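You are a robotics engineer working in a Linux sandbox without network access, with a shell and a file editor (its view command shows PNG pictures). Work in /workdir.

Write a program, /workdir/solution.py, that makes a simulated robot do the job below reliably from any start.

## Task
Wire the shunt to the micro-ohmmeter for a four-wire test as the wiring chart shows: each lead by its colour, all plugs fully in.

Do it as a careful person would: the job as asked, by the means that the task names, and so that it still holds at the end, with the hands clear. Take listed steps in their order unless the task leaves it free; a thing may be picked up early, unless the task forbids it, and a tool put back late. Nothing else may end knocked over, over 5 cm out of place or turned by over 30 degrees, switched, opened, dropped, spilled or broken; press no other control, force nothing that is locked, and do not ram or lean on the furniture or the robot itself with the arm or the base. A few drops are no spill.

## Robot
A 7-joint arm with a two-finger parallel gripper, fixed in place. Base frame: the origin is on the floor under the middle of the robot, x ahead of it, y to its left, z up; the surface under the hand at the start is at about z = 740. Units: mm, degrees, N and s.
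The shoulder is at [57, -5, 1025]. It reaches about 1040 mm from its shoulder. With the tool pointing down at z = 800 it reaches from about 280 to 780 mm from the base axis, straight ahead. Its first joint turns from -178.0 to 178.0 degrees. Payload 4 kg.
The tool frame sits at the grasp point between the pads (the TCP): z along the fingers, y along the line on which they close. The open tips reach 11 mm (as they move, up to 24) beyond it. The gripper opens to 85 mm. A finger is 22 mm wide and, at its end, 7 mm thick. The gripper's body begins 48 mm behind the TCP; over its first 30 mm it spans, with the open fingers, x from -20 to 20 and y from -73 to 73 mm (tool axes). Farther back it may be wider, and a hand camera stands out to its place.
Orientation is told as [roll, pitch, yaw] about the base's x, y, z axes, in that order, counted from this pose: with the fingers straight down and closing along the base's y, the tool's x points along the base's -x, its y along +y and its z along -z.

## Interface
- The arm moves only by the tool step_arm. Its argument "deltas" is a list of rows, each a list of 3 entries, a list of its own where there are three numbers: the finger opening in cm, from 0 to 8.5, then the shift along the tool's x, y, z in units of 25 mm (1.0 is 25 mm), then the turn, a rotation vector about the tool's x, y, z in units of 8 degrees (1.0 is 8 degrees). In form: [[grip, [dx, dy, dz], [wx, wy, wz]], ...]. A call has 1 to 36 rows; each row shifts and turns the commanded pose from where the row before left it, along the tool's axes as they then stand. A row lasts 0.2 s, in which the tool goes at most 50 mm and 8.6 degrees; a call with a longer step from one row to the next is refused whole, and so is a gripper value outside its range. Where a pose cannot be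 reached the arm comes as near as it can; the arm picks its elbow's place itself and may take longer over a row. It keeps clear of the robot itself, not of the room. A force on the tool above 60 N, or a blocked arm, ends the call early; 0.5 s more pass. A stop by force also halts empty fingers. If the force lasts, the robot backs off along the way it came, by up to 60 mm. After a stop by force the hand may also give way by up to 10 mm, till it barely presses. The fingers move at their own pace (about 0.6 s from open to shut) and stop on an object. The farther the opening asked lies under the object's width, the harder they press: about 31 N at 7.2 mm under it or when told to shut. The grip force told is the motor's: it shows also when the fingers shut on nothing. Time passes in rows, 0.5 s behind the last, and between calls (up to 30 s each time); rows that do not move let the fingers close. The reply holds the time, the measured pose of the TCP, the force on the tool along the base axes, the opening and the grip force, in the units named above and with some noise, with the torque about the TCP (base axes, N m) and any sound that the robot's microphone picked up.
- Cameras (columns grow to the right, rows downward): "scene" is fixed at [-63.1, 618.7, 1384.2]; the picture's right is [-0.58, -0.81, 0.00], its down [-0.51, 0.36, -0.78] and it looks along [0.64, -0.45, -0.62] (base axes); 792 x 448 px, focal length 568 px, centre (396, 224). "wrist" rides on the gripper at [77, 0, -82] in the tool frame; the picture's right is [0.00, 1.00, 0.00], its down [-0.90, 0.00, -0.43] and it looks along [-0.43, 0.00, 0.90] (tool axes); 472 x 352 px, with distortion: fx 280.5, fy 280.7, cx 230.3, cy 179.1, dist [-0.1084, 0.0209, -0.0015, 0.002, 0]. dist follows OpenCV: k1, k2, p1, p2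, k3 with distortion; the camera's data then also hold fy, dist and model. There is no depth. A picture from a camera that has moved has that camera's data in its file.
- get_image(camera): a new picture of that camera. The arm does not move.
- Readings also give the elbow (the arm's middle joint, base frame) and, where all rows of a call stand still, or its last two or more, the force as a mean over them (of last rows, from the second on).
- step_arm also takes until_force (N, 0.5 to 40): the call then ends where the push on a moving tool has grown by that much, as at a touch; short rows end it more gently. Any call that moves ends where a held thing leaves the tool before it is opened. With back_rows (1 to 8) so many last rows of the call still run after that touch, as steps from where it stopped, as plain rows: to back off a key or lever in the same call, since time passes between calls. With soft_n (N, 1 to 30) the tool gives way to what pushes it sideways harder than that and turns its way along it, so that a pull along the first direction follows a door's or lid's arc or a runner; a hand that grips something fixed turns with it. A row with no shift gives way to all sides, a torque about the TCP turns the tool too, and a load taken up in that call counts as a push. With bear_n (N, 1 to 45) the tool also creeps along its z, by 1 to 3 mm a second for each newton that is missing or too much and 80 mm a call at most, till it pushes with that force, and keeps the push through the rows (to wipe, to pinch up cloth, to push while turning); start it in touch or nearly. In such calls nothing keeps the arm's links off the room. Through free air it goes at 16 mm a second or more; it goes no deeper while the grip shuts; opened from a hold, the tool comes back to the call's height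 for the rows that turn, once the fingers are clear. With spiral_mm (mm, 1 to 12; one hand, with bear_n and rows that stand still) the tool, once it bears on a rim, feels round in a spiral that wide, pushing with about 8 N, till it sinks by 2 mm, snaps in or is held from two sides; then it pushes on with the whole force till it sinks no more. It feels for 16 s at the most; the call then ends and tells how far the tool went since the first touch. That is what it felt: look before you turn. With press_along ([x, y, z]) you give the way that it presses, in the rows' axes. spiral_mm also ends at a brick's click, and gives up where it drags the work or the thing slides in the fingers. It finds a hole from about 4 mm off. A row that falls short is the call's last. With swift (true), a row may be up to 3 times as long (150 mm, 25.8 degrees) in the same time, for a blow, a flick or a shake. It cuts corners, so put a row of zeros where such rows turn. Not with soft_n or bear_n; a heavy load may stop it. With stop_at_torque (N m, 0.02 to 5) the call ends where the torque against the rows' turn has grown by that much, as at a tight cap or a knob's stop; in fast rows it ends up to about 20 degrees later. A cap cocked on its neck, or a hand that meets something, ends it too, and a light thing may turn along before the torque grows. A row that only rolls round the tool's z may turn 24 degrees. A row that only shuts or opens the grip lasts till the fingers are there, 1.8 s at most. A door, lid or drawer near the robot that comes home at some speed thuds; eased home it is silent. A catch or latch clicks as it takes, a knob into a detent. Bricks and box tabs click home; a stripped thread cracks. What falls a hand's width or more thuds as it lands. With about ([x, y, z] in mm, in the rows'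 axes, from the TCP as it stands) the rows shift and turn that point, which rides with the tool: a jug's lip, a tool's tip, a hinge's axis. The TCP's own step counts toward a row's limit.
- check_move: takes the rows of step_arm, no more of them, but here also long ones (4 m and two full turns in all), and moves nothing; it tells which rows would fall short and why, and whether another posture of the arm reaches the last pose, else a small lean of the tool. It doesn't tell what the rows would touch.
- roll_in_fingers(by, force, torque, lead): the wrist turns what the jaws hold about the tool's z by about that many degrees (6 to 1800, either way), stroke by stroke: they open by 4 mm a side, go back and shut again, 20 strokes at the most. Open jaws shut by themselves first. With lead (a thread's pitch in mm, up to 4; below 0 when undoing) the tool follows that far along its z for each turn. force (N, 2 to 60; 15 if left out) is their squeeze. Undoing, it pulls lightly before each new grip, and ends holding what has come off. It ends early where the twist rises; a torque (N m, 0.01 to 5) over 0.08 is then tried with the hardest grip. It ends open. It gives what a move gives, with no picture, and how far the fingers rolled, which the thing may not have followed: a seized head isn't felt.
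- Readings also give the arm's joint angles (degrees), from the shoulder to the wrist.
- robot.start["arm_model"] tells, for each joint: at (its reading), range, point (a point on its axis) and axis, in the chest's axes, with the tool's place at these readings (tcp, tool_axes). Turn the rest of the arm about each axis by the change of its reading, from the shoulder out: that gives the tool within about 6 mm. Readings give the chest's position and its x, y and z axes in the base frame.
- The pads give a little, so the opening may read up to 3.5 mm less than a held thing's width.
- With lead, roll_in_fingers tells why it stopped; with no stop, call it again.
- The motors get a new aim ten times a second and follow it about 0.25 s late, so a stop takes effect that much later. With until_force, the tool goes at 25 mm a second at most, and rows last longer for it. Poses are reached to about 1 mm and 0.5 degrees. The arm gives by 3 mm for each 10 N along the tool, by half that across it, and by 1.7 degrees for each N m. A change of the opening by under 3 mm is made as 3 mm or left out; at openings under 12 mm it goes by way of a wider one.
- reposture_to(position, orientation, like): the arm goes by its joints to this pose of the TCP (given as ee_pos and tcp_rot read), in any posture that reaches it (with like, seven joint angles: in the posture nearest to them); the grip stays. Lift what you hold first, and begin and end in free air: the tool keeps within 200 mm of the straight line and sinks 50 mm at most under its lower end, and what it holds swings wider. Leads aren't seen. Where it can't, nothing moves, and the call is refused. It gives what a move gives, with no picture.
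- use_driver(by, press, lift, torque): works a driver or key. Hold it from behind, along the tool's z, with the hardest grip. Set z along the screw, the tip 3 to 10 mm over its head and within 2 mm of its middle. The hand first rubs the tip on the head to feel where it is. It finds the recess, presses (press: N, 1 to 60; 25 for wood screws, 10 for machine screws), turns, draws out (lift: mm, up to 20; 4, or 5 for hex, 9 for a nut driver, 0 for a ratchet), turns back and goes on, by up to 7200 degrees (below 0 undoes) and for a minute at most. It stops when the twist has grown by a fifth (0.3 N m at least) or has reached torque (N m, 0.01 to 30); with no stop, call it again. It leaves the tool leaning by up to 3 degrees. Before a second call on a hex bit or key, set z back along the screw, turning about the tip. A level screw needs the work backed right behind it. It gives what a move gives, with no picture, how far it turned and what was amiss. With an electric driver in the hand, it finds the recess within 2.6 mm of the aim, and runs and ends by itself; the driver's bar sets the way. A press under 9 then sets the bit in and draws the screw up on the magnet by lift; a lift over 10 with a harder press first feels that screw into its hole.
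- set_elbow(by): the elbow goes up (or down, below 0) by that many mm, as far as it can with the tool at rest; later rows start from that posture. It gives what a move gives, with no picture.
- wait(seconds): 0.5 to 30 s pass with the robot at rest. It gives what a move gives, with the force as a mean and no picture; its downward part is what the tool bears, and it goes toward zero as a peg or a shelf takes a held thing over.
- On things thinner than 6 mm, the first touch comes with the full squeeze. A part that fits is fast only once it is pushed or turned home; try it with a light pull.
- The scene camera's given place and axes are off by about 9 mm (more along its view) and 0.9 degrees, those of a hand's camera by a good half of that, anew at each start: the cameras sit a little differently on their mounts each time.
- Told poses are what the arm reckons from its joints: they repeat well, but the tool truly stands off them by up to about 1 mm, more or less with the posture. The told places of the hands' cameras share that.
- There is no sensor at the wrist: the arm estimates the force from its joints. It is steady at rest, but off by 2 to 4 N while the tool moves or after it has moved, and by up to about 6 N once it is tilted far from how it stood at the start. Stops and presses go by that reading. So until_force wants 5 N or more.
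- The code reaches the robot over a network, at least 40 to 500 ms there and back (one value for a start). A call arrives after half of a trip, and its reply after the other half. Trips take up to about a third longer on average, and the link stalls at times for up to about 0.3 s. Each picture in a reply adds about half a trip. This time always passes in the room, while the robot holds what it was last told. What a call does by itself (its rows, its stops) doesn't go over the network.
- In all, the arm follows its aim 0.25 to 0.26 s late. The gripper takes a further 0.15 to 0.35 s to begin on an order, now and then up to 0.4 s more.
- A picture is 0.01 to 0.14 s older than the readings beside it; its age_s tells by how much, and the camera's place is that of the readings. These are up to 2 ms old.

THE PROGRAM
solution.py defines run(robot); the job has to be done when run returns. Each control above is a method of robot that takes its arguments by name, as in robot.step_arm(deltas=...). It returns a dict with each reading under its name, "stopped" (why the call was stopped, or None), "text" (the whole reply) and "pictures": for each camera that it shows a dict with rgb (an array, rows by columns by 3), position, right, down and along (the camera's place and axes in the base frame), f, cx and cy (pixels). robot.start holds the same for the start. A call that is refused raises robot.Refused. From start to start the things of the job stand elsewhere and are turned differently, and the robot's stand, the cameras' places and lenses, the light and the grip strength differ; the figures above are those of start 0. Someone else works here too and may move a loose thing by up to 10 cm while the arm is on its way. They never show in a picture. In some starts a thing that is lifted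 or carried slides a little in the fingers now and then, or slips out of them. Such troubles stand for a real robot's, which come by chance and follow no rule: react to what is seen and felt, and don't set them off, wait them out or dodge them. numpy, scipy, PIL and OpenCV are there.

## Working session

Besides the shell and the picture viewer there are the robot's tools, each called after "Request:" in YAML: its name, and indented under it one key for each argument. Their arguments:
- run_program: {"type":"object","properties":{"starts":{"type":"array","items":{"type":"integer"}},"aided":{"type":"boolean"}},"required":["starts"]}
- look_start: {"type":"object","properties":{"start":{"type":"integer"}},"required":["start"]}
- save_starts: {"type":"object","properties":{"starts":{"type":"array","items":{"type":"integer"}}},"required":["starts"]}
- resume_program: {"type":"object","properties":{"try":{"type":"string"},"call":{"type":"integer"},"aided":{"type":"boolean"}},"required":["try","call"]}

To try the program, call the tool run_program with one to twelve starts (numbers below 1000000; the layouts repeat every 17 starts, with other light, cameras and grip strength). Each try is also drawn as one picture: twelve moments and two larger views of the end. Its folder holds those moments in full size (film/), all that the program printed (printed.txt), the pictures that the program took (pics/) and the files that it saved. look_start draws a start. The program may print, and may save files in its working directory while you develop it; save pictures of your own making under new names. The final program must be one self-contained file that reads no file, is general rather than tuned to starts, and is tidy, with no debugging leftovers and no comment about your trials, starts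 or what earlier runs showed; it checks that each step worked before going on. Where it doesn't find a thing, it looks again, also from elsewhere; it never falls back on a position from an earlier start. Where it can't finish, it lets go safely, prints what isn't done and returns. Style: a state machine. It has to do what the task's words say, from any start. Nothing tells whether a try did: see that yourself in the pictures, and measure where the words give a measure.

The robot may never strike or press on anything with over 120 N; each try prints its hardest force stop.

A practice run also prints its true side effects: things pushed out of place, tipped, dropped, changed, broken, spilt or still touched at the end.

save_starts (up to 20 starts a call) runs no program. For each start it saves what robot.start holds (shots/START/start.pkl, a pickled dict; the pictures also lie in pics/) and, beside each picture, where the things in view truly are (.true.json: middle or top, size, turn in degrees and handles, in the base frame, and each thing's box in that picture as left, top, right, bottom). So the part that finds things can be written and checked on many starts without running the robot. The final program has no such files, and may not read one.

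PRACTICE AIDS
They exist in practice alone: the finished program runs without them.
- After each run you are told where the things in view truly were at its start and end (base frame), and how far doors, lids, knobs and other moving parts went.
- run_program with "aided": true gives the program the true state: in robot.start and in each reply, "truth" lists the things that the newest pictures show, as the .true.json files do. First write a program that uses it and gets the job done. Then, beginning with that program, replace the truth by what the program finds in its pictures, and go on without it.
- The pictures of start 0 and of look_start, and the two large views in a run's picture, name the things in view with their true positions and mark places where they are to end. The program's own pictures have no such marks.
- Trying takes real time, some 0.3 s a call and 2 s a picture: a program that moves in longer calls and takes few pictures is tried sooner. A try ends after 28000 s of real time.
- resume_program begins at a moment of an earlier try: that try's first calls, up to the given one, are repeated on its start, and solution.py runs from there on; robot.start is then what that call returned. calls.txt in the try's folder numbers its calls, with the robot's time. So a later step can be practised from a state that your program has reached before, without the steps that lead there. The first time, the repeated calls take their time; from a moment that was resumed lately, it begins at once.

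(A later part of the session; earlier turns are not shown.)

Request:
run_program:
  starts: [1,2,4,6,7,8]
  aided: true

```text
start 1: the program ran to its end; ended at 47 s after 23 calls; force stops 0; side effects: none; picture: runs/008_start1/film.png
truly, at the start (base frame, mm): red test lead middle [463.0, 74.0, 750.0]; red banana plug middle [334.0, 177.0, 754.0], turned 45.0 degrees; red banana plug middle [363.0, 205.0, 754.0], turned -136.0 degrees; black test lead middle [219.0, 438.0, 750.0]; black banana plug middle [319.0, 307.0, 754.0], turned -136.0 degrees; black banana plug middle [348.0, 335.0, 754.0], turned 45.0 degrees; yellow test lead middle [162.0, 382.0, 750.0]; yellow banana plug middle [262.0, 251.0, 754.0], turned -141.0 degrees; yellow banana plug middle [291.0, 279.0, 754.0], turned -136.0 degrees; blue test lead middle [521.0, 130.0, 750.0]; blue banana plug middle [392.0, 233.0, 754.0], turned -136.0 degrees; blue banana plug middle [420.0, 261.0, 754.0], turned -136.0 degrees; micro-ohmmeter middle [356.0, 460.0, 775.0], turned -46.0 degrees; shunt kit board middle [388.0, 302.0, 744.0], turned -46.0 degrees
truly, at the end (base frame, mm): red test lead middle [463.0, 74.0, 750.0]; red banana plug middle [334.0, 177.0, 754.0], turned 45.0 degrees; red banana plug middle [363.0, 205.0, 754.0], turned -136.0 degrees; black test lead middle [219.0, 438.0, 750.0]; black banana plug middle [319.0, 307.0, 754.0], turned -136.0 degrees; black banana plug middle [348.0, 335.0, 754.0], turned 45.0 degrees; yellow test lead middle [162.0, 382.0, 750.0]; yellow banana plug middle [262.0, 251.0, 754.0], turned -141.0 degrees; yellow banana plug middle [291.0, 279.0, 754.0], turned -136.0 degrees; blue test lead middle [521.0,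 130.0, 750.0]; blue banana plug middle [392.0, 233.0, 754.0], turned -136.0 degrees; blue banana plug middle [420.0, 261.0, 754.0], turned -136.0 degrees; shunt kit board middle [388.0, 302.0, 744.0], turned -46.0 degrees; micro-ohmmeter middle [356.0, 460.0, 775.0], turned -46.0 degrees; mounted shunt middle [552.0, 260.0, 770.0], turned -46.0 degrees; wiring chart middle [591.0, 485.0, 873.0], turned -45.0 degrees
measure_plug black I-  self.arm.go(*ends, pose)
    ~~~~~~~~~~~^^^^^^^^^^^^^
  File "solution.py", line 626, in go
    raise Trouble("the hand didn't get to its place")
<run_path>.Trouble: the hand didn't get to its place

start 2: the program ran to its end; ended at 5 s after 3 calls; force stops 0; side effects: none; picture: runs/008_start2/film.png
truly, at the start (base frame, mm): red test lead middle [485.0, 123.0, 750.0]; red banana plug middle [354.0, 224.0, 754.0], turned 45.0 degrees; red banana plug middle [383.0, 253.0, 754.0], turned -135.0 degrees; black test lead middle [236.0, 484.0, 750.0]; black banana plug middle [338.0, 354.0, 754.0], turned -135.0 degrees; black banana plug middle [366.0, 382.0, 754.0], turned 46.0 degrees; yellow test lead middle [180.0, 428.0, 750.0]; yellow banana plug middle [281.0, 297.0, 754.0], turned -140.0 degrees; yellow banana plug middle [310.0, 326.0, 754.0], turned -136.0 degrees; blue test lead middle [541.0, 179.0, 750.0]; blue banana plug middle [411.0, 281.0, 754.0], turned -135.0 degrees; blue banana plug middle [439.0, 309.0, 754.0], turned -136.0 degrees; mounted shunt middle [571.0, 309.0, 770.0], turned -45.0 degrees
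truly, at the end (base frame, mm): red test lead middle [485.0, 123.0, 750.0]; red banana plug middle [354.0, 224.0, 754.0], turned 45.0 degrees; red banana plug middle [383.0, 253.0, 754.0], turned -135.0 degrees; black test lead middle [236.0, 484.0, 750.0]; black banana plug middle [338.0, 354.0, 754.0], turned -135.0 degrees; black banana plug middle [366.0, 382.0, 754.0], turned 46.0 degrees; yellow test lead middle [180.0, 428.0, 750.0]; yellow banana plug middle [281.0, 297.0, 754.0], turned -140.0 degrees; yellow banana plug middle [310.0, 326.0, 754.0], turned -136.0 degrees; blue test lead middle [541.0, 179.0, 750.0]; blue banana plug middle [411.0, 281.0, 754.0], turned -135.0 degrees; blue banana plug middle [439.0, 309.0, 754.0], turned -136.0 degrees; mounted shunt middle [571.0, 309.0, 770.0], turned -45.0 degrees; shunt kit board middle [406.0, 349.0, 744.0], turned -45.0 degrees
find_kit None None  self.arm.go(*ends, pose)
    ~~~~~~~~~~~^^^^^^^^^^^^^
  File "solution.py", line 626, in go
    raise Trouble("the hand didn't get to its place")
<run_path>.Trouble: the hand didn't get to its place

start 4: the program ran to its end; ended at 370 s after 230 calls; force stops 0; side effects: kelvin red lead a is still touched; kelvin yellow lead is still touched; kelvin blue lead is still touched; picture: runs/008_start4/film.png
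truly, at the start (base frame, mm): red test lead middle [605.0, 166.0, 750.0]; red banana plug middle [475.0, 268.0, 754.0], turned 45.0 degrees; red banana plug middle [503.0, 296.0, 754.0], turned -135.0 degrees; black test lead middle [356.0, 527.0, 750.0]; black banana plug middle [458.0, 397.0, 754.0], turned -135.0 degrees; black banana plug middle [487.0, 426.0, 754.0], turned 45.0 degrees; yellow test lead middle [300.0, 471.0, 750.0]; yellow banana plug middle [402.0, 341.0, 754.0], turned -135.0 degrees; yellow banana plug middle [430.0, 369.0, 754.0], turned -135.0 degrees; blue test lead middle [662.0, 223.0, 750.0]; blue banana plug middle [531.0, 324.0, 754.0], turned -135.0 degrees; blue banana plug middle [560.0, 353.0, 754.0], turned -135.0 degrees
truly, at the end (base frame, mm): red test lead middle [672.0, 292.0, 804.0]; red banana plug middle [615.0, 402.0, 794.0], turned 6.0 degrees; red banana plug middle [500.0, 292.0, 755.0], turned -99.0 degrees; black test lead middle [582.0, 432.0, 818.0]; black banana plug middle [741.0, 275.0, 791.0], turned -75.0 degrees; yellow test lead middle [527.0, 452.0, 815.0]; yellow banana plug middle [653.0, 363.0, 791.0], turned -78.0 degrees; blue test lead middle [617.0, 366.0, 802.0]; blue banana plug middle [702.0, 314.0, 791.0], turned 16.0 degrees; shunt kit board middle [527.0, 393.0, 744.0], turned -45.0 degrees; mounted shunt middle [692.0, 352.0, 770.0], turned -45.0 degrees; micro-ohmmeter middle [494.0, 551.0, 775.0], turned -45.0 degrees; wiring chart middle [732.0, 556.0, 873.0], turned -45.0 degrees; corrosion rack leaflet middle [614.0, 367.0, 533.0], turned -45.0 degrees
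insert red C1 
         ~~~~^^^^^^^^^^^^^
  File "solution.py", line 949, in run
    state = getattr(job, state)()
  File "solution.py", line 926, in insert
    raise Trouble("no snap")
<run_path>.Trouble: no snap

start 6: the program ran to its end; ended at 44 s after 23 calls; force stops 0; side effects: none; picture: runs/008_start6/film.png
truly, at the start (base frame, mm): red test lead middle [517.0, 89.0, 750.0]; red banana plug middle [385.0, 190.0, 754.0], turned 46.0 degrees; red banana plug middle [413.0, 219.0, 754.0], turned -135.0 degrees; black test lead middle [264.0, 448.0, 750.0]; black banana plug middle [368.0, 319.0, 754.0], turned -135.0 degrees; black banana plug middle [396.0, 348.0, 754.0], turned 46.0 degrees; yellow test lead middle [209.0, 391.0, 750.0]; yellow banana plug middle [312.0, 262.0, 754.0], turned -139.0 degrees; yellow banana plug middle [340.0, 291.0, 754.0], turned -135.0 degrees; blue test lead middle [573.0, 147.0, 750.0]; blue banana plug middle [441.0, 247.0, 754.0], turned -135.0 degrees; blue banana plug middle [469.0, 276.0, 754.0], turned -135.0 degrees; mounted shunt middle [601.0, 277.0, 770.0], turned -44.0 degrees
truly, at the end (base frame, mm): red test lead middle [517.0, 89.0, 750.0]; red banana plug middle [385.0, 190.0, 754.0], turned 46.0 degrees; red banana plug middle [413.0, 219.0, 754.0], turned -135.0 degrees; black test lead middle [264.0, 448.0, 750.0]; black banana plug middle [368.0, 319.0, 754.0], turned -135.0 degrees; black banana plug middle [396.0, 348.0, 754.0], turned 46.0 degrees; yellow test lead middle [209.0, 391.0, 750.0]; yellow banana plug middle [312.0, 262.0, 754.0], turned -139.0 degrees; yellow banana plug middle [340.0, 291.0, 754.0], turned -135.0 degrees; blue test lead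 middle [573.0, 147.0, 750.0]; blue banana plug middle [441.0, 247.0, 754.0], turned -135.0 degrees; blue banana plug middle [469.0, 276.0, 754.0], turned -135.0 degrees; shunt kit board middle [436.0, 315.0, 744.0], turned -44.0 degrees; micro-ohmmeter middle [401.0, 473.0, 775.0], turned -44.0 degrees; mounted shunt middle [601.0, 277.0, 770.0], turned -44.0 degrees
measure_plug black I-  self.arm.go(*ends, pose)
    ~~~~~~~~~~~^^^^^^^^^^^^^
  File "solution.py", line 626, in go
    raise Trouble("the hand didn't get to its place")
<run_path>.Trouble: the hand didn't get to its place

start 7: the program ran to its end; ended at 249 s after 145 calls; force stops 0; side effects: kelvin shunt is still touched; kelvin yellow lead b is still touched; picture: runs/008_start7/film.png
truly, at the start (base frame, mm): red test lead middle [534.0, 166.0, 750.0]; red banana plug middle [404.0, 268.0, 754.0], turned 45.0 degrees; red banana plug middle [432.0, 296.0, 754.0], turned -135.0 degrees; black test lead middle [286.0, 527.0, 750.0]; black banana plug middle [388.0, 397.0, 754.0], turned -135.0 degrees; black banana plug middle [416.0, 426.0, 754.0], turned 45.0 degrees; yellow test lead middle [229.0, 471.0, 750.0]; yellow banana plug middle [331.0, 341.0, 754.0], turned -135.0 degrees; yellow banana plug middle [359.0, 369.0, 754.0], turned -135.0 degrees; blue test lead middle [591.0, 222.0, 750.0]; blue banana plug middle [461.0, 324.0, 754.0], turned -135.0 degrees; blue banana plug middle [489.0, 353.0, 754.0], turned -135.0 degrees; shunt kit board middle [456.0, 393.0, 744.0], turned -45.0 degrees; micro-ohmmeter middle [423.0, 550.0, 775.0], turned -45.0 degrees; mounted shunt middle [621.0, 352.0, 770.0], turned -45.0 degrees
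truly, at the end (base frame, mm): red test lead middle [534.0, 166.0, 750.0]; red banana plug middle [404.0, 268.0, 755.0], turned 46.0 degrees; red banana plug middle [432.0, 296.0, 755.0], turned -137.0 degrees; black test lead middle [509.0, 433.0, 818.0]; black banana plug middle [390.0, 550.0, 815.0], turned -96.0 degrees; yellow test lead middle [450.0, 450.0, 821.0]; yellow banana plug middle [423.0, 518.0, 816.0], turned -83.0 degrees; yellow banana plug middle [582.0, 363.0, 794.0], turned -80.0 degrees; blue test lead middle [591.0, 222.0, 750.0]; blue banana plug middle [461.0, 324.0, 754.0], turned -137.0 degrees; blue banana plug middle [489.0, 353.0, 754.0], turned -151.0 degrees; mounted shunt middle [621.0, 352.0, 770.0], turned -45.0 degrees; shunt kit board middle [456.0, 393.0, 744.0], turned -45.0 degrees; wiring chart middle [661.0, 556.0, 873.0], turned -45.0 degrees; micro-ohmmeter middle [423.0, 550.0, 775.0], turned -45.0 degrees
insert yellow P1 
         ~~~~^^^^^^^^^^^^^
  File "solution.py", line 949, in run
    state = getattr(job, state)()
  File "solution.py", line 926, in insert
    raise Trouble("no snap")
<run_path>.Trouble: no snap

start 8: the program ran to its end; ended at 372 s after 224 calls; force stops 0; side effects: kelvin shunt is still touched; kelvin red lead a is still touched; kelvin blue lead is still touched; picture: runs/008_start8/film.png
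truly, at the start (base frame, mm): red test lead middle [588.0, 154.0, 750.0]; red banana plug middle [460.0, 258.0, 754.0], turned 44.0 degrees; red banana plug middle [489.0, 286.0, 754.0], turned -136.0 degrees; black test lead middle [347.0, 520.0, 750.0]; black banana plug middle [446.0, 388.0, 754.0], turned -136.0 degrees; black banana plug middle [475.0, 415.0, 754.0], turned 44.0 degrees; yellow test lead middle [289.0, 464.0, 750.0]; yellow banana plug middle [389.0, 332.0, 754.0], turned -141.0 degrees; yellow banana plug middle [417.0, 360.0, 754.0], turned -137.0 degrees; blue test lead middle [646.0, 209.0, 750.0]; blue banana plug middle [518.0, 313.0, 754.0], turned -136.0 degrees; blue banana plug middle [547.0, 341.0, 754.0], turned -137.0 degrees; shunt kit board middle [514.0, 382.0, 744.0], turned -46.0 degrees; mounted shunt middle [678.0, 338.0, 770.0], turned -46.0 degrees
truly, at the end (base frame, mm): red test lead middle [659.0, 281.0, 808.0]; red banana plug middle [601.0, 389.0, 792.0], turned 2.0 degrees; red banana plug middle [486.0, 284.0, 755.0], turned -100.0 degrees; black test lead middle [570.0, 419.0, 817.0]; black banana plug middle [452.0, 541.0, 815.0], turned -93.0 degrees; black banana plug middle [726.0, 260.0, 790.0], turned -85.0 degrees; yellow test lead middle [498.0, 453.0, 821.0]; yellow banana plug middle [484.0, 508.0, 815.0], turned -92.0 degrees; yellow banana plug middle [640.0, 350.0, 790.0], turned -80.0 degrees; blue test lead middle [603.0, 351.0, 802.0]; blue banana plug middle [688.0, 299.0, 790.0], turned 7.0 degrees; shunt kit board middle [515.0, 382.0, 744.0], turned -46.0 degrees; mounted shunt middle [678.0, 338.0, 770.0], turned -46.0 degrees; micro-ohmmeter middle [484.0, 540.0, 775.0], turned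 -46.0 degrees; wiring chart middle [732.0, 556.0, 873.0], turned -45.0 degrees
insert red C1 
         ~~~~^^^^^^^^^^^^^
  File "solution.py", line 949, in run
    state = getattr(job, state)()
  File "solution.py", line 926, in insert
    raise Trouble("no snap")
<run_path>.Trouble: no snap
```

```bash
cd /workdir/dev; ls -la; wc -l p*.py dbg.py; cat p0_head.py
```

```text
total 136
drwxr-xr-x 2 agent agent  4096 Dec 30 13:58 .
drwxr-xr-x 8 agent agent  4096 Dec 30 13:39 ..
-rw-r--r-- 1 agent agent  2687 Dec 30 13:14 base.py
-rw-r--r-- 1 agent agent  1332 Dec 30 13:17 cam.py
-rw-r--r-- 1 agent agent  2871 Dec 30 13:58 dbg.py
-rw-r--r-- 1 agent agent   778 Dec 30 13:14 e1.py
-rw-r--r-- 1 agent agent   854 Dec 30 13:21 e2.py
-rw-r--r-- 1 agent agent   933 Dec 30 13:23 e3.py
-rw-r--r-- 1 agent agent  1399 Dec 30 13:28 e4.py
-rw-r--r-- 1 agent agent   696 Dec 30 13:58 jumps.py
-rw-r--r-- 1 agent agent  1729 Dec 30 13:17 kin.py
-rw-r--r-- 1 agent agent  1478 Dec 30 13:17 m1.py
-rw-r--r-- 1 agent agent   136 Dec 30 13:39 mk.sh
-rw-r--r-- 1 agent agent   548 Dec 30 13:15 mont.py
-rw-r--r-- 1 agent agent  6099 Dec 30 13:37 p0_head.py
-rw-r--r-- 1 agent agent  5638 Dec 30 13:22 p1_kit.py
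-rw-r--r-- 1 agent agent 11076 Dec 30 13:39 p2_plug.py
-rw-r--r-- 1 agent agent  8799 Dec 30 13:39 p3_hand.py
-rw-r--r-- 1 agent agent 13227 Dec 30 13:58 p4_job.py
-rw-r--r-- 1 agent agent   544 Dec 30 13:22 show.py
-rw-r--r-- 1 agent agent   809 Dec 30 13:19 t1.py
-rw-r--r-- 1 agent agent  1495 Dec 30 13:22 t2.py
-rw-r--r-- 1 agent agent  2154 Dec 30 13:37 t3.py
-rw-r--r-- 1 agent agent  4451 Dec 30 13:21 x_arm.py
  146 p0_head.py
  108 p1_kit.py
  230 p2_plug.py
  185 p3_hand.py
  280 p4_job.py
   54 dbg.py
 1003 total
"""Wire the shunt to the micro-ohmmeter for a four-wire test.

The plugs lie flat and the sockets face up, so each plug is taken with the hand leaning one way
and pushed in with the hand leaning the other way. Units are mm, degrees and N, in the base frame.
"""
import math

import cv2
import numpy as np
from scipy import ndimage
from scipy.optimize import least_squares
from scipy.spatial.transform import Rotation

UP = np.array([0.0, 0.0, 1.0])
TABLE_Z = 740.0
BOARD_THICKNESS = 8.0

# The two instruments in their own frames: x along the row of sockets, y from the front to the
# back, the origin in the middle of the row at the level of the sockets' faces.
METER = dict(name="meter", height=55.0, sockets={"I+": -69.0, "I-": -23.0, "U+": 23.0, "U-": 69.0},
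             boxes=[((-105, -43, -55), (105, 82, -4))])
SHUNT = dict(name="shunt", height=31.0, sockets={"C1": -90.0, "P1": -35.0, "P2": 35.0, "C2": 90.0},
             boxes=[((-120, -36, -32), (120, 74, -4)), ((-100, 25, -5), (100, 65, 12))])
SHUNT_ON_BOARD = (145.0, 68.0)
BOARD_HALF = (360.0, 160.0)
CHART_FOOT, CHART_LEAN = 175.0, math.radians(33)

# A plug, in distances behind its pin's tip: the pin, then the barrel, then a taper to the cord.
PIN, GRIP_DEPTH, PLUG_LENGTH, RADIUS = 17.0, 34.0, 57.0, 6.5


# ---------------------------------------------------------------- geometry

def unit(v):
    v = np.asarray(v, float)
    return v / np.linalg.norm(v)


def turn(rotvec):
    return Rotation.from_rotvec(rotvec).as_matrix()


def turn_between(a, b):
    """The rotation vector that takes orientation a to b, in a's axes."""
    return Rotation.from_matrix(a.T @ b).as_rotvec()


def level(angle):
    """The horizontal unit vector at this angle (radians) from the base's x."""
    return np.array([math.cos(angle), math.sin(angle), 0.0])


def bearing(v):
    return math.atan2(v[1], v[0])


def hand_axes(heading, tilt):
    """Tool axes with the camera side toward heading and the fingers tilted that way from straight down."""
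    h, t = level(bearing(heading)), math.radians(tilt)
    z = math.sin(t) * h - math.cos(t) * UP
    x = math.cos(t) * h + math.sin(t) * UP
    return np.column_stack([x, np.cross(z, x), z])


class Instrument:
    """The meter or the shunt where it stands."""

    def __init__(self, model, origin, yaw):
        self.model, self.origin, self.yaw = model, np.array(origin, float), yaw
        self.axes = np.column_stack([level(yaw), level(yaw + math.pi / 2), UP])

    def at(self, local):
        return self.origin + np.asarray(local, float) @ self.axes.T

    def socket(self, name):
        return self.at([self.model["sockets"][name], 0, 0])


# ---------------------------------------------------------------- cameras

class View:
    """A picture with the place of its camera."""

    def __init__(self, picture):
        self.rgb = np.ascontiguousarray(picture["rgb"]).astype(np.float32)
        left, _, right = np.linalg.svd(np.column_stack([picture["right"], picture["down"], picture["along"]]))
        self.told = np.array(picture["position"], float), left @ right
        self.position, self.axes = self.told
        self.focal = np.array([picture["f"], picture.get("fy", picture["f"])], float)
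        self.centre = np.array([picture["cx"], picture["cy"]], float)
        self.dist = np.array(picture.get("dist", np.zeros(5)), float)
        self.open = np.ones(self.rgb.shape[:2], np.float32)  # 0 where the hand hides the view
        self.colours = None
        self._rays = None

    def correct(self, error):
        """Apply the mount's error: a shift and a rotation vector in the camera's axes."""
        position, axes = self.told
        self.position, self.axes = position + axes @ error[:3], axes @ turn(error[3:])
        return self

    def project(self, points):
        q = (np.asarray(points, float) - self.position) @ self.axes
        depth = np.maximum(q[..., 2], 1e-3)
        x, y = np.clip(q[..., 0] / depth, -3, 3), np.clip(q[..., 1] / depth, -3, 3)
        k1, k2, p1, p2, k3 = self.dist
        r = x * x + y * y
        g = 1 + r * (k1 + r * (k2 + r * k3))
        return np.stack([x * g + 2 * p1 * x * y + p2 * (r + 2 * x * x),
                         y * g + p1 * (r + 2 * y * y) + 2 * p2 * x * y], -1) * self.focal + self.centre

    def rays(self):
        """The direction in which each pixel looks."""
        if self._rays is None:
            pixels = np.indices(self.open.shape, float)[::-1].reshape(2, -1).T
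            matrix = np.array([[self.focal[0], 0, self.centre[0]], [0, self.focal[1], self.centre[1]], [0, 0, 1]])
            flat = cv2.undistortPoints(np.ascontiguousarray(pixels)[:, None], matrix, self.dist)[:, 0]
            self._rays = np.column_stack([flat, np.ones(len(flat))]).reshape(*self.open.shape, 3)
        return self._rays @ self.axes.T

    def shows(self, points, margin=2):
        px = self.project(points)
        return np.all((px >= margin) & (px <= np.array(self.rgb.shape[1::-1]) - 1 - margin), -1)

    def sample(self, points, image=None):
        """The picture's values at these points in space."""
        px = self.project(points).astype(np.float32)
        grid = px.reshape(-1, px.shape[-2], 2) if px.ndim > 1 else px.reshape(1, 1, 2)
        image = self.rgb if image is None else image
        values = cv2.remap(image, grid, None, cv2.INTER_LINEAR, borderMode=cv2.BORDER_REPLICATE)
        return values.reshape(px.shape[:-1] + image.shape[2:])


def level_grid(centre, half, step):
    """A square of points on the horizontal plane through centre; x runs along the columns."""
    ticks = np.arange(-half, half + step / 2, step)
    x, y = np.meshgrid(ticks, ticks)
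    return np.asarray(centre, float) + np.stack([x, y, np.zeros_like(x)], -1)


def tints(rgb):
    """How red, yellow, blue and bright each value is, whatever the strength of the light."""
    r, g, b = np.moveaxis(np.log(np.asarray(rgb, np.float32) + 12), -1, 0)
    return dict(red=r - np.maximum(g, b), yellow=np.minimum(r, g) - b - 0.5 * np.abs(r - g),
                blue=b - (r + g) / 2, bright=(r + g + b) / 3)
```

```bash
cd /workdir/dev; cat p1_kit.py p2_plug.py
```

```text
# ---------------------------------------------------------------- finding the instruments

def spots(values, grid, step, count=25):
    """The places where a socket-sized spot stands out most from its surroundings."""
    response = cv2.GaussianBlur(values, None, 4 / step) - cv2.GaussianBlur(values, None, 12 / step)
    peaks = np.argwhere((response == ndimage.maximum_filter(response, int(16 / step))) & (response > 0.03))
    peaks = peaks[np.argsort(-response[tuple(peaks.T)])[:count]]
    return grid[tuple(peaks.T)]


def likeness(view, thing):
    """How well the picture agrees with the instrument standing there: from 0.1 up it does."""
    angles = np.arange(12) * math.pi / 6
    ring = np.stack([np.cos(angles), np.sin(angles), 0 * angles], -1)
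    sockets = np.array([thing.socket(name) for name in thing.model["sockets"]])[:, None]
    if not view.shows(sockets).all():
        return -1.0
    face = tints(view.sample(sockets + 5.5 * ring))
    around = tints(view.sample(sockets + 15 * ring - 5 * UP))
    gain = {key: np.median(face[key], 1) - np.median(around[key], 1) for key in face}
    if thing.model is METER:
        marks = [gain["red"][0], -gain["bright"][1], gain["yellow"][2], gain["blue"][3]]
        plate = tints(view.sample(thing.at([[x, 22, -5] for x in range(-90, 91, 6)])))
        front = tints(view.sample(thing.at([[x, -48, -40] for x in range(-90, 91, 6)])))
        stains = np.maximum(np.maximum(plate["red"], plate["yellow"]), plate["blue"])
        plain = 0.35 - np.percentile(stains, 95) + np.median(stains)
        return float(min(np.min(marks), plain, np.median(plate["bright"]) - np.median(front["bright"])))
    brass = tints(view.sample(thing.at([[x, 38, 8] for x in (-88, -60, -45, 45, 60, 88)])))
    brown = np.median(around["red"])
    return float(min(np.min(gain["bright"]), np.median(brass["yellow"]), 4 * brown))


def find_instrument(view, model, centre, half):
    """The meter or the shunt within half of centre, or None. Its outer sockets give the candidates."""
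    step = 2.5
    grid = level_grid([centre[0], centre[1], TABLE_Z + BOARD_THICKNESS + model["height"]], half, step)
    tint = tints(view.sample(grid))
    inside = view.shows(grid)
    keys, count = (("red", "blue"), 40) if model is METER else (("bright", "bright"), 80)
    firsts, lasts = (spots(np.where(inside, tint[key], np.median(tint[key])), grid, step, count) for key in keys)
    span = 2 * max(model["sockets"].values())
    best, best_score = None, 0.1
    for first in firsts:
        for last in lasts[np.abs(np.linalg.norm(lasts - first, axis=1) - span) < 0.07 * span]:
            thing = Instrument(model, (first + last) / 2, bearing(last - first))
            score = likeness(view, thing)
            if score > best_score:
                best, best_score = thing, score
    return best


def find_hole(view, guess, reach):
    """The middle of the socket's hole within reach of guess, on its level, or None.

    The hole is the point from which the brightness rises in every direction at the hole's radius.
    """
    step, pad = 0.25, 16
    grid = level_grid(guess, reach + pad * step, step)
    if not view.shows(level_grid(guess, 6, 6)).all():
        return None
    light = cv2.GaussianBlur(view.sample(grid).mean(-1), None, 0.3 / step)
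    slope_y, slope_x = np.gradient(light, step)
    y, x = np.mgrid[-pad:pad + 1, -pad:pad + 1] * step
    radius = np.maximum(np.hypot(x, y), step)
    rises = []
    for angle in np.arange(6) * math.pi / 3:
        sector = np.exp(-0.5 * ((radius - 2.0) / 0.4) ** 2 + 4 * np.cos(np.arctan2(y, x) - angle))
        sector /= sector.sum() * radius
        rises.append(cv2.filter2D(slope_x, -1, sector * x) + cv2.filter2D(slope_y, -1, sector * y))
    least, rise = np.min(rises, 0), np.mean(rises, 0)
    inner = least[pad:-pad, pad:-pad]
    row, col = np.array(np.unravel_index(np.argmax(inner), inner.shape)) + pad
    if least[row, col] < max(5.0, 0.45 * rise[row, col]):
        return None
    row, col = np.array([row, col]) - 3 + np.unravel_index(np.argmax(rise[row - 3:row + 4, col - 3:col + 4]), (7, 7))
    shift = [peak_offset(rise[row, col - 1:col + 2]), peak_offset(rise[row - 1:row + 2, col]), 0]
    return grid[row, col] + step * np.array(shift)


def peak_offset(three):
    """Where the parabola through three values has its top, in steps from the middle one."""
    bend = three[0] - 2 * three[1] + three[2]
    return float(np.clip((three[0] - three[2]) / (2 * bend), -1, 1)) if bend < 0 else 0.0


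def calibrate(sightings, things):
    """Fit the hand camera's mount error and the instruments' places to the holes seen in several views.

    A sighting is (view, index of the instrument, socket, pixel). Gives the error, the instruments
    and each sighting's misfit in pixels.
    """
    def unpack(x):
        return [Instrument(t.model, x[6 + 4 * i:9 + 4 * i], x[9 + 4 * i]) for i, t in enumerate(things)]

    def misfits(x):
        placed = unpack(x)
        for view in {s[0] for s in sightings}:
            view.correct(x[:6])
        seen = [(view.project(placed[i].socket(name)) - pixel) / 0.3 for view, i, name, pixel in sightings]
        return np.concatenate(seen + [x[:3] / 5, x[3:6] / 0.01])

    start = np.concatenate([np.zeros(6)] + [[*t.origin, t.yaw] for t in things])
    scale = np.array([1, 1, 1, 0.005, 0.005, 0.005] + [1, 1, 1, 0.01] * len(things))
    fit = least_squares(misfits, start, x_scale=scale)
    fit = least_squares(misfits, fit.x, x_scale=scale, loss="soft_l1", f_scale=2)
    return fit.x[:6], unpack(fit.x), 0.3 * np.linalg.norm(misfits(fit.x)[:-6].reshape(-1, 2), axis=1)


# ---------------------------------------------------------------- the kit as a whole

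def box_distance(points, low, high):
    gap = np.maximum(np.asarray(low) - points, points - np.asarray(high))
    return np.linalg.norm(np.maximum(gap, 0), axis=-1) + np.minimum(gap.max(-1), 0)


def segment_distance(points, a, b):
    share = np.clip((points - a) @ (b - a) / ((b - a) @ (b - a)), 0, 1)
    return np.linalg.norm(points - a - share[..., None] * (b - a), axis=-1)


class Kit:
    """The board with the instruments on it and the chart behind it. The origin is the middle of its top."""

    def __init__(self, meter, shunt):
        self.things = meter, shunt
        self.axes = shunt.axes
        self.right, self.back = self.axes[:, 0], self.axes[:, 1]
        self.origin = shunt.at([-SHUNT_ON_BOARD[0], -SHUNT_ON_BOARD[1], -SHUNT["height"]])
        self.z = self.origin[2]

    def at(self, local):
        return self.origin + np.asarray(local, float) @ self.axes.T

    def local(self, points):
        return (np.asarray(points, float) - self.origin) @ self.axes

    def socket(self, name):
        return next(t.socket(name) for t in self.things if name in t.model["sockets"])

    def distance(self, points, plugs=()):
        """How far each point is from the instruments, the chart and these plugs."""
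        points = np.asarray(points, float)
        gaps = [box_distance((points - t.origin) @ t.axes, *box) for t in self.things for box in t.model["boxes"]]
        local = self.local(points)
        gaps.append((CHART_FOOT - local[..., 1]) * math.cos(CHART_LEAN) + local[..., 2] * math.sin(CHART_LEAN))
        gaps += [segment_distance(points, p.at(PIN + 3), p.at(PLUG_LENGTH)) - RADIUS for p in plugs]
        return np.min(gaps, 0)

    def floor(self, point):
        """The height of what lies under this point."""
        heights = [self.z if np.all(np.abs(self.local(point)[:2]) < BOARD_HALF) else self.z - BOARD_THICKNESS]
        for thing in self.things:
            local = ((point - thing.origin) @ thing.axes)[:2]
            heights += [thing.origin[2] + high[2] for low, high in thing.model["boxes"]
                        if np.all(local > low[:2]) and np.all(local < high[:2])]
        return max(heights)

    def bare_board(self):
        """Points on the board in front of the instruments."""
        return self.at([[x, y, 0] for x in range(-340, 341, 10) for y in range(-150, 11, 10)])


# ---------------------------------------------------------------- finding plugs

def plug_radius(depth):
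    """The radius of the coloured part at this distance behind the pin's tip."""
    return np.interp(depth, [45, 50, PLUG_LENGTH, PLUG_LENGTH + 1], [RADIUS, 3.5, 2.6, 1.9])


class Plug:
    """A plug: the point of its axis at which it is gripped, and the way that its pin points."""

    def __init__(self, colour, middle, axis, score=0.0):
        self.colour, self.middle, self.axis, self.score = colour, np.array(middle, float), unit(axis), score

    def at(self, depth):
        return self.middle + np.multiply.outer(GRIP_DEPTH - np.asarray(depth, float), self.axis)

    def moved(self, position, axes):
        """This plug, given in a frame, with that frame put at a pose."""
        return Plug(self.colour, position + axes @ self.middle, axes @ self.axis)

    def seen_from(self, position, axes):
        return Plug(self.colour, (self.middle - position) @ axes, self.axis @ axes)


def colour_maps(rgb, board_colour, scale):
    """For each lead's colour, how much each pixel has of it (0 to 1). scale is in pixels per mm.

    Colours are judged against the board's. Black is what is narrow, dark and without tint.
    """
    def above(value, edge, width):
        return np.clip(0.5 + (value - edge) / width, 0, 1)

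    rgb = (rgb * (np.array([150, 160, 165]) / board_colour)).astype(np.float32)
    tint = tints(rgb)
    stain = cv2.blur(np.maximum(np.maximum(tint["red"], tint["yellow"]), tint["blue"]), (3, 3))
    light = rgb.mean(-1)
    disc = cv2.getStructuringElement(cv2.MORPH_ELLIPSE, (2 * int(11 * scale) + 1,) * 2)
    ground = np.minimum(cv2.morphologyEx(cv2.blur(light, (3, 3)), cv2.MORPH_CLOSE, disc), 160)
    dark = above((ground - light) / np.maximum(ground - 40, 30), 0.6, 0.5)
    maps = dict(red=above(tint["red"], 0.5, 0.6), yellow=above(tint["yellow"], 0.45, 0.7),
                blue=above(tint["blue"], 0.42, 0.4), black=dark * above(-stain, -0.3, 0.15))
    return {colour: values.astype(np.float32) for colour, values in maps.items()}


# Where a plug's colour is expected and where it isn't, as (distance behind the tip, offset across).
PLUG_MARKS = dict(
    barrel=[(s, w) for s in (20, 25, 30, 35, 40, 44) for w in (-4, 0, 4)],
    tail=[(s, 0) for s in (48, 51, 54)],
    sides=[(s, w) for s in (20, 26, 32, 38, 44) for w in (-9.5, 9.5)],
    front=[(s, w) for s in (10, 13) for w in (-4, 0, 4)],
    neck=[(s, w) for s in (52, 55, 58) for w in (-6, 6)])


def plug_scores(view, colour, middles, axes):
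    """How well a plug at each of these poses agrees with the picture: 1 at best, under 0.5 badly."""
    across = np.cross(axes, middles - view.position)
    across /= np.linalg.norm(across, axis=-1, keepdims=True)
    share = {}
    for part, marks in PLUG_MARKS.items():
        depth, offset = np.array(marks, float).T
        points = middles[:, None] + (GRIP_DEPTH - depth)[:, None] * axes[:, None] + offset[:, None] * across[:, None]
        seen = view.sample(points, view.open) * view.shows(points)
        doubt = 0.3 * (1 - seen)
        share[part] = np.mean(seen * view.sample(points, view.colours[colour]) + doubt, 1)
    return (0.75 * share["barrel"] + 0.25 * share["tail"]
            - 0.7 * share["sides"] - 0.5 * share["front"] - 0.4 * share["neck"])


def find_plugs(view, colour, centre, half):
    """The plugs of this colour that lie at about the level of centre, the likeliest first."""
    grid = level_grid(centre, half, 1.5)
    values = view.sample(grid, view.colours[colour] * view.open) * view.shows(grid)
    thick = cv2.GaussianBlur(values, None, 2.5) - cv2.GaussianBlur(values, None, 8)
    peaks = np.argwhere((thick == ndimage.maximum_filter(thick, 9)) & (thick > 0.25))
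    tries = [(level(a), along, aside) for a in np.radians(np.arange(0, 360, 7.5))
             for along in range(-12, 13, 2) for aside in (-1.5, 0, 1.5)]
    axes = np.array([axis for axis, _, _ in tries])
    shifts = np.array([along * axis + aside * np.cross(UP, axis) for axis, along, aside in tries])
    found = []
    for peak in peaks[np.argsort(-thick[tuple(peaks.T)])[:30]]:
        middles = grid[tuple(peak)] + shifts
        scores = plug_scores(view, colour, middles, axes)
        best = np.argmax(scores)
        found.append(Plug(colour, middles[best], axes[best], scores[best]))
    plugs = []
    for plug in sorted(found, key=lambda p: -p.score):
        if plug.score > 0.3 and all(np.linalg.norm(plug.middle - p.middle) > 14 for p in plugs):
            plugs.append(plug)
    return plugs


def outline_distance(plug, origin, rays):
    """How far each ray passes outside the plug's coloured part (below 0: through it), and at which depth."""
    slant = rays @ plug.axis
    flat = rays - slant[:, None] * plug.axis
    size = np.maximum(np.linalg.norm(flat, axis=1), 1e-6)
    flat /= size[:, None]
    gap = plug.middle - origin
    aside = np.cross(flat, plug.axis) @ gap
    depth = GRIP_DEPTH + gap @ plug.axis - (flat @ gap) * slant / size
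    chord = np.sqrt(np.maximum(RADIUS ** 2 - aside ** 2, 1.0))
    distances = []
    for t in np.linspace(-1, 1, 5)[:, None] * chord:
        s = depth - t * slant / size
        distances.append(np.maximum(np.hypot(aside, t) - plug_radius(s), PIN - s))
    return np.min(distances, 0), depth


def fit_plug(views, plug, posed, count, spreads=(1.5, 0.0)):
    """Fit a plug's outline to the pictures. posed(x) gives the plug and its penalties for count numbers x."""
    x = np.zeros(count + 1)
    for spread in spreads:
        guess, patches = posed(x[1:])[0], []
        for view in views:
            scale = view.focal[0] / max((guess.middle - view.position) @ view.axes[:, 2], 30)
            ends = view.project(guess.at([PIN, PLUG_LENGTH]))
            low = np.maximum(ends.min(0) - 14 * scale, 0).astype(int)
            high = np.maximum(ends.max(0) + 14 * scale, 0).astype(int)
            window = np.s_[low[1]:high[1], low[0]:high[0]]
            rays = view.rays()[window].reshape(-1, 3)
            distance, depth = outline_distance(guess, view.position, rays)
            use = (np.abs(distance) < 2.5 + 2 * spread) & (depth < PLUG_LENGTH) & (view.open[window].ravel() > 0.5)
            values = view.colours[plug.colour]
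            values = cv2.GaussianBlur(values, None, spread * scale) if spread else values
            patches.append((view.position, rays[use], values[window].ravel()[use], math.hypot(0.35 / scale, 0.6 * spread)))

        def misfits(x):
            trial, penalties = posed(x[1:])
            errors = [0.5 - 0.5 * np.tanh((outline_distance(trial, origin, rays)[0] - x[0]) / (2 * blur)) - values
                      for origin, rays, values, blur in patches]
            return np.concatenate(errors + [penalties, [x[0]]])

        x = least_squares(misfits, x, loss="soft_l1", f_scale=0.3, max_nfev=25).x
    fitted = posed(x[1:])[0]
    fitted.score = float(np.mean([plug_scores(v, plug.colour, fitted.middle[None], fitted.axis[None]) for v in views]))
    return fitted


def fit_free_plug(views, plug):
    """The plug's whole pose from two or more pictures."""
    side = unit(np.cross(UP, plug.axis) + [1e-6, 0, 0])
    over = np.cross(plug.axis, side)

    def posed(x):
        return Plug(plug.colour, plug.middle + x[:3], plug.axis + (x[3] * side + x[4] * over) / 20), 0.03 * x

    return fit_plug(views, plug, posed, 5)


def fit_flat_plug(views, plug, z):
    """The pose of a plug that lies level with its axis at height z."""
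    def posed(x):
        middle = [plug.middle[0] + x[0], plug.middle[1] + x[1], z]
        return Plug(plug.colour, middle, level(bearing(plug.axis) + x[2] / 20)), 0.03 * x

    return fit_plug(views, plug, posed, 3)


def place_along_ray(first, views, plug, floor):
    """Settle the height and the slope of a plug that was seen in the first picture only."""
    def lifted(point, z):
        ray = point - first.position
        return first.position + ray * (z - first.position[2]) / ray[2]

    middles, axes = [], []
    for z in floor + np.arange(-4, 110, 2.0):
        for rise in range(-24, 25, 4):
            front, rear = lifted(plug.at(PIN), z + rise / 2), lifted(plug.at(45), z - rise / 2)
            axes += [unit(front - rear)] * 3
            middles += [front - (GRIP_DEPTH - PIN + shift) * axes[-1] for shift in (-3, 0, 3)]
    middles, axes = np.array(middles), np.array(axes)
    scores = np.mean([plug_scores(view, plug.colour, middles, axes) for view in views], 0)
    best = np.argmax(scores - 0.1 * np.abs(axes[:, 2]))
    return Plug(plug.colour, middles[best], axes[best], scores[best])
```

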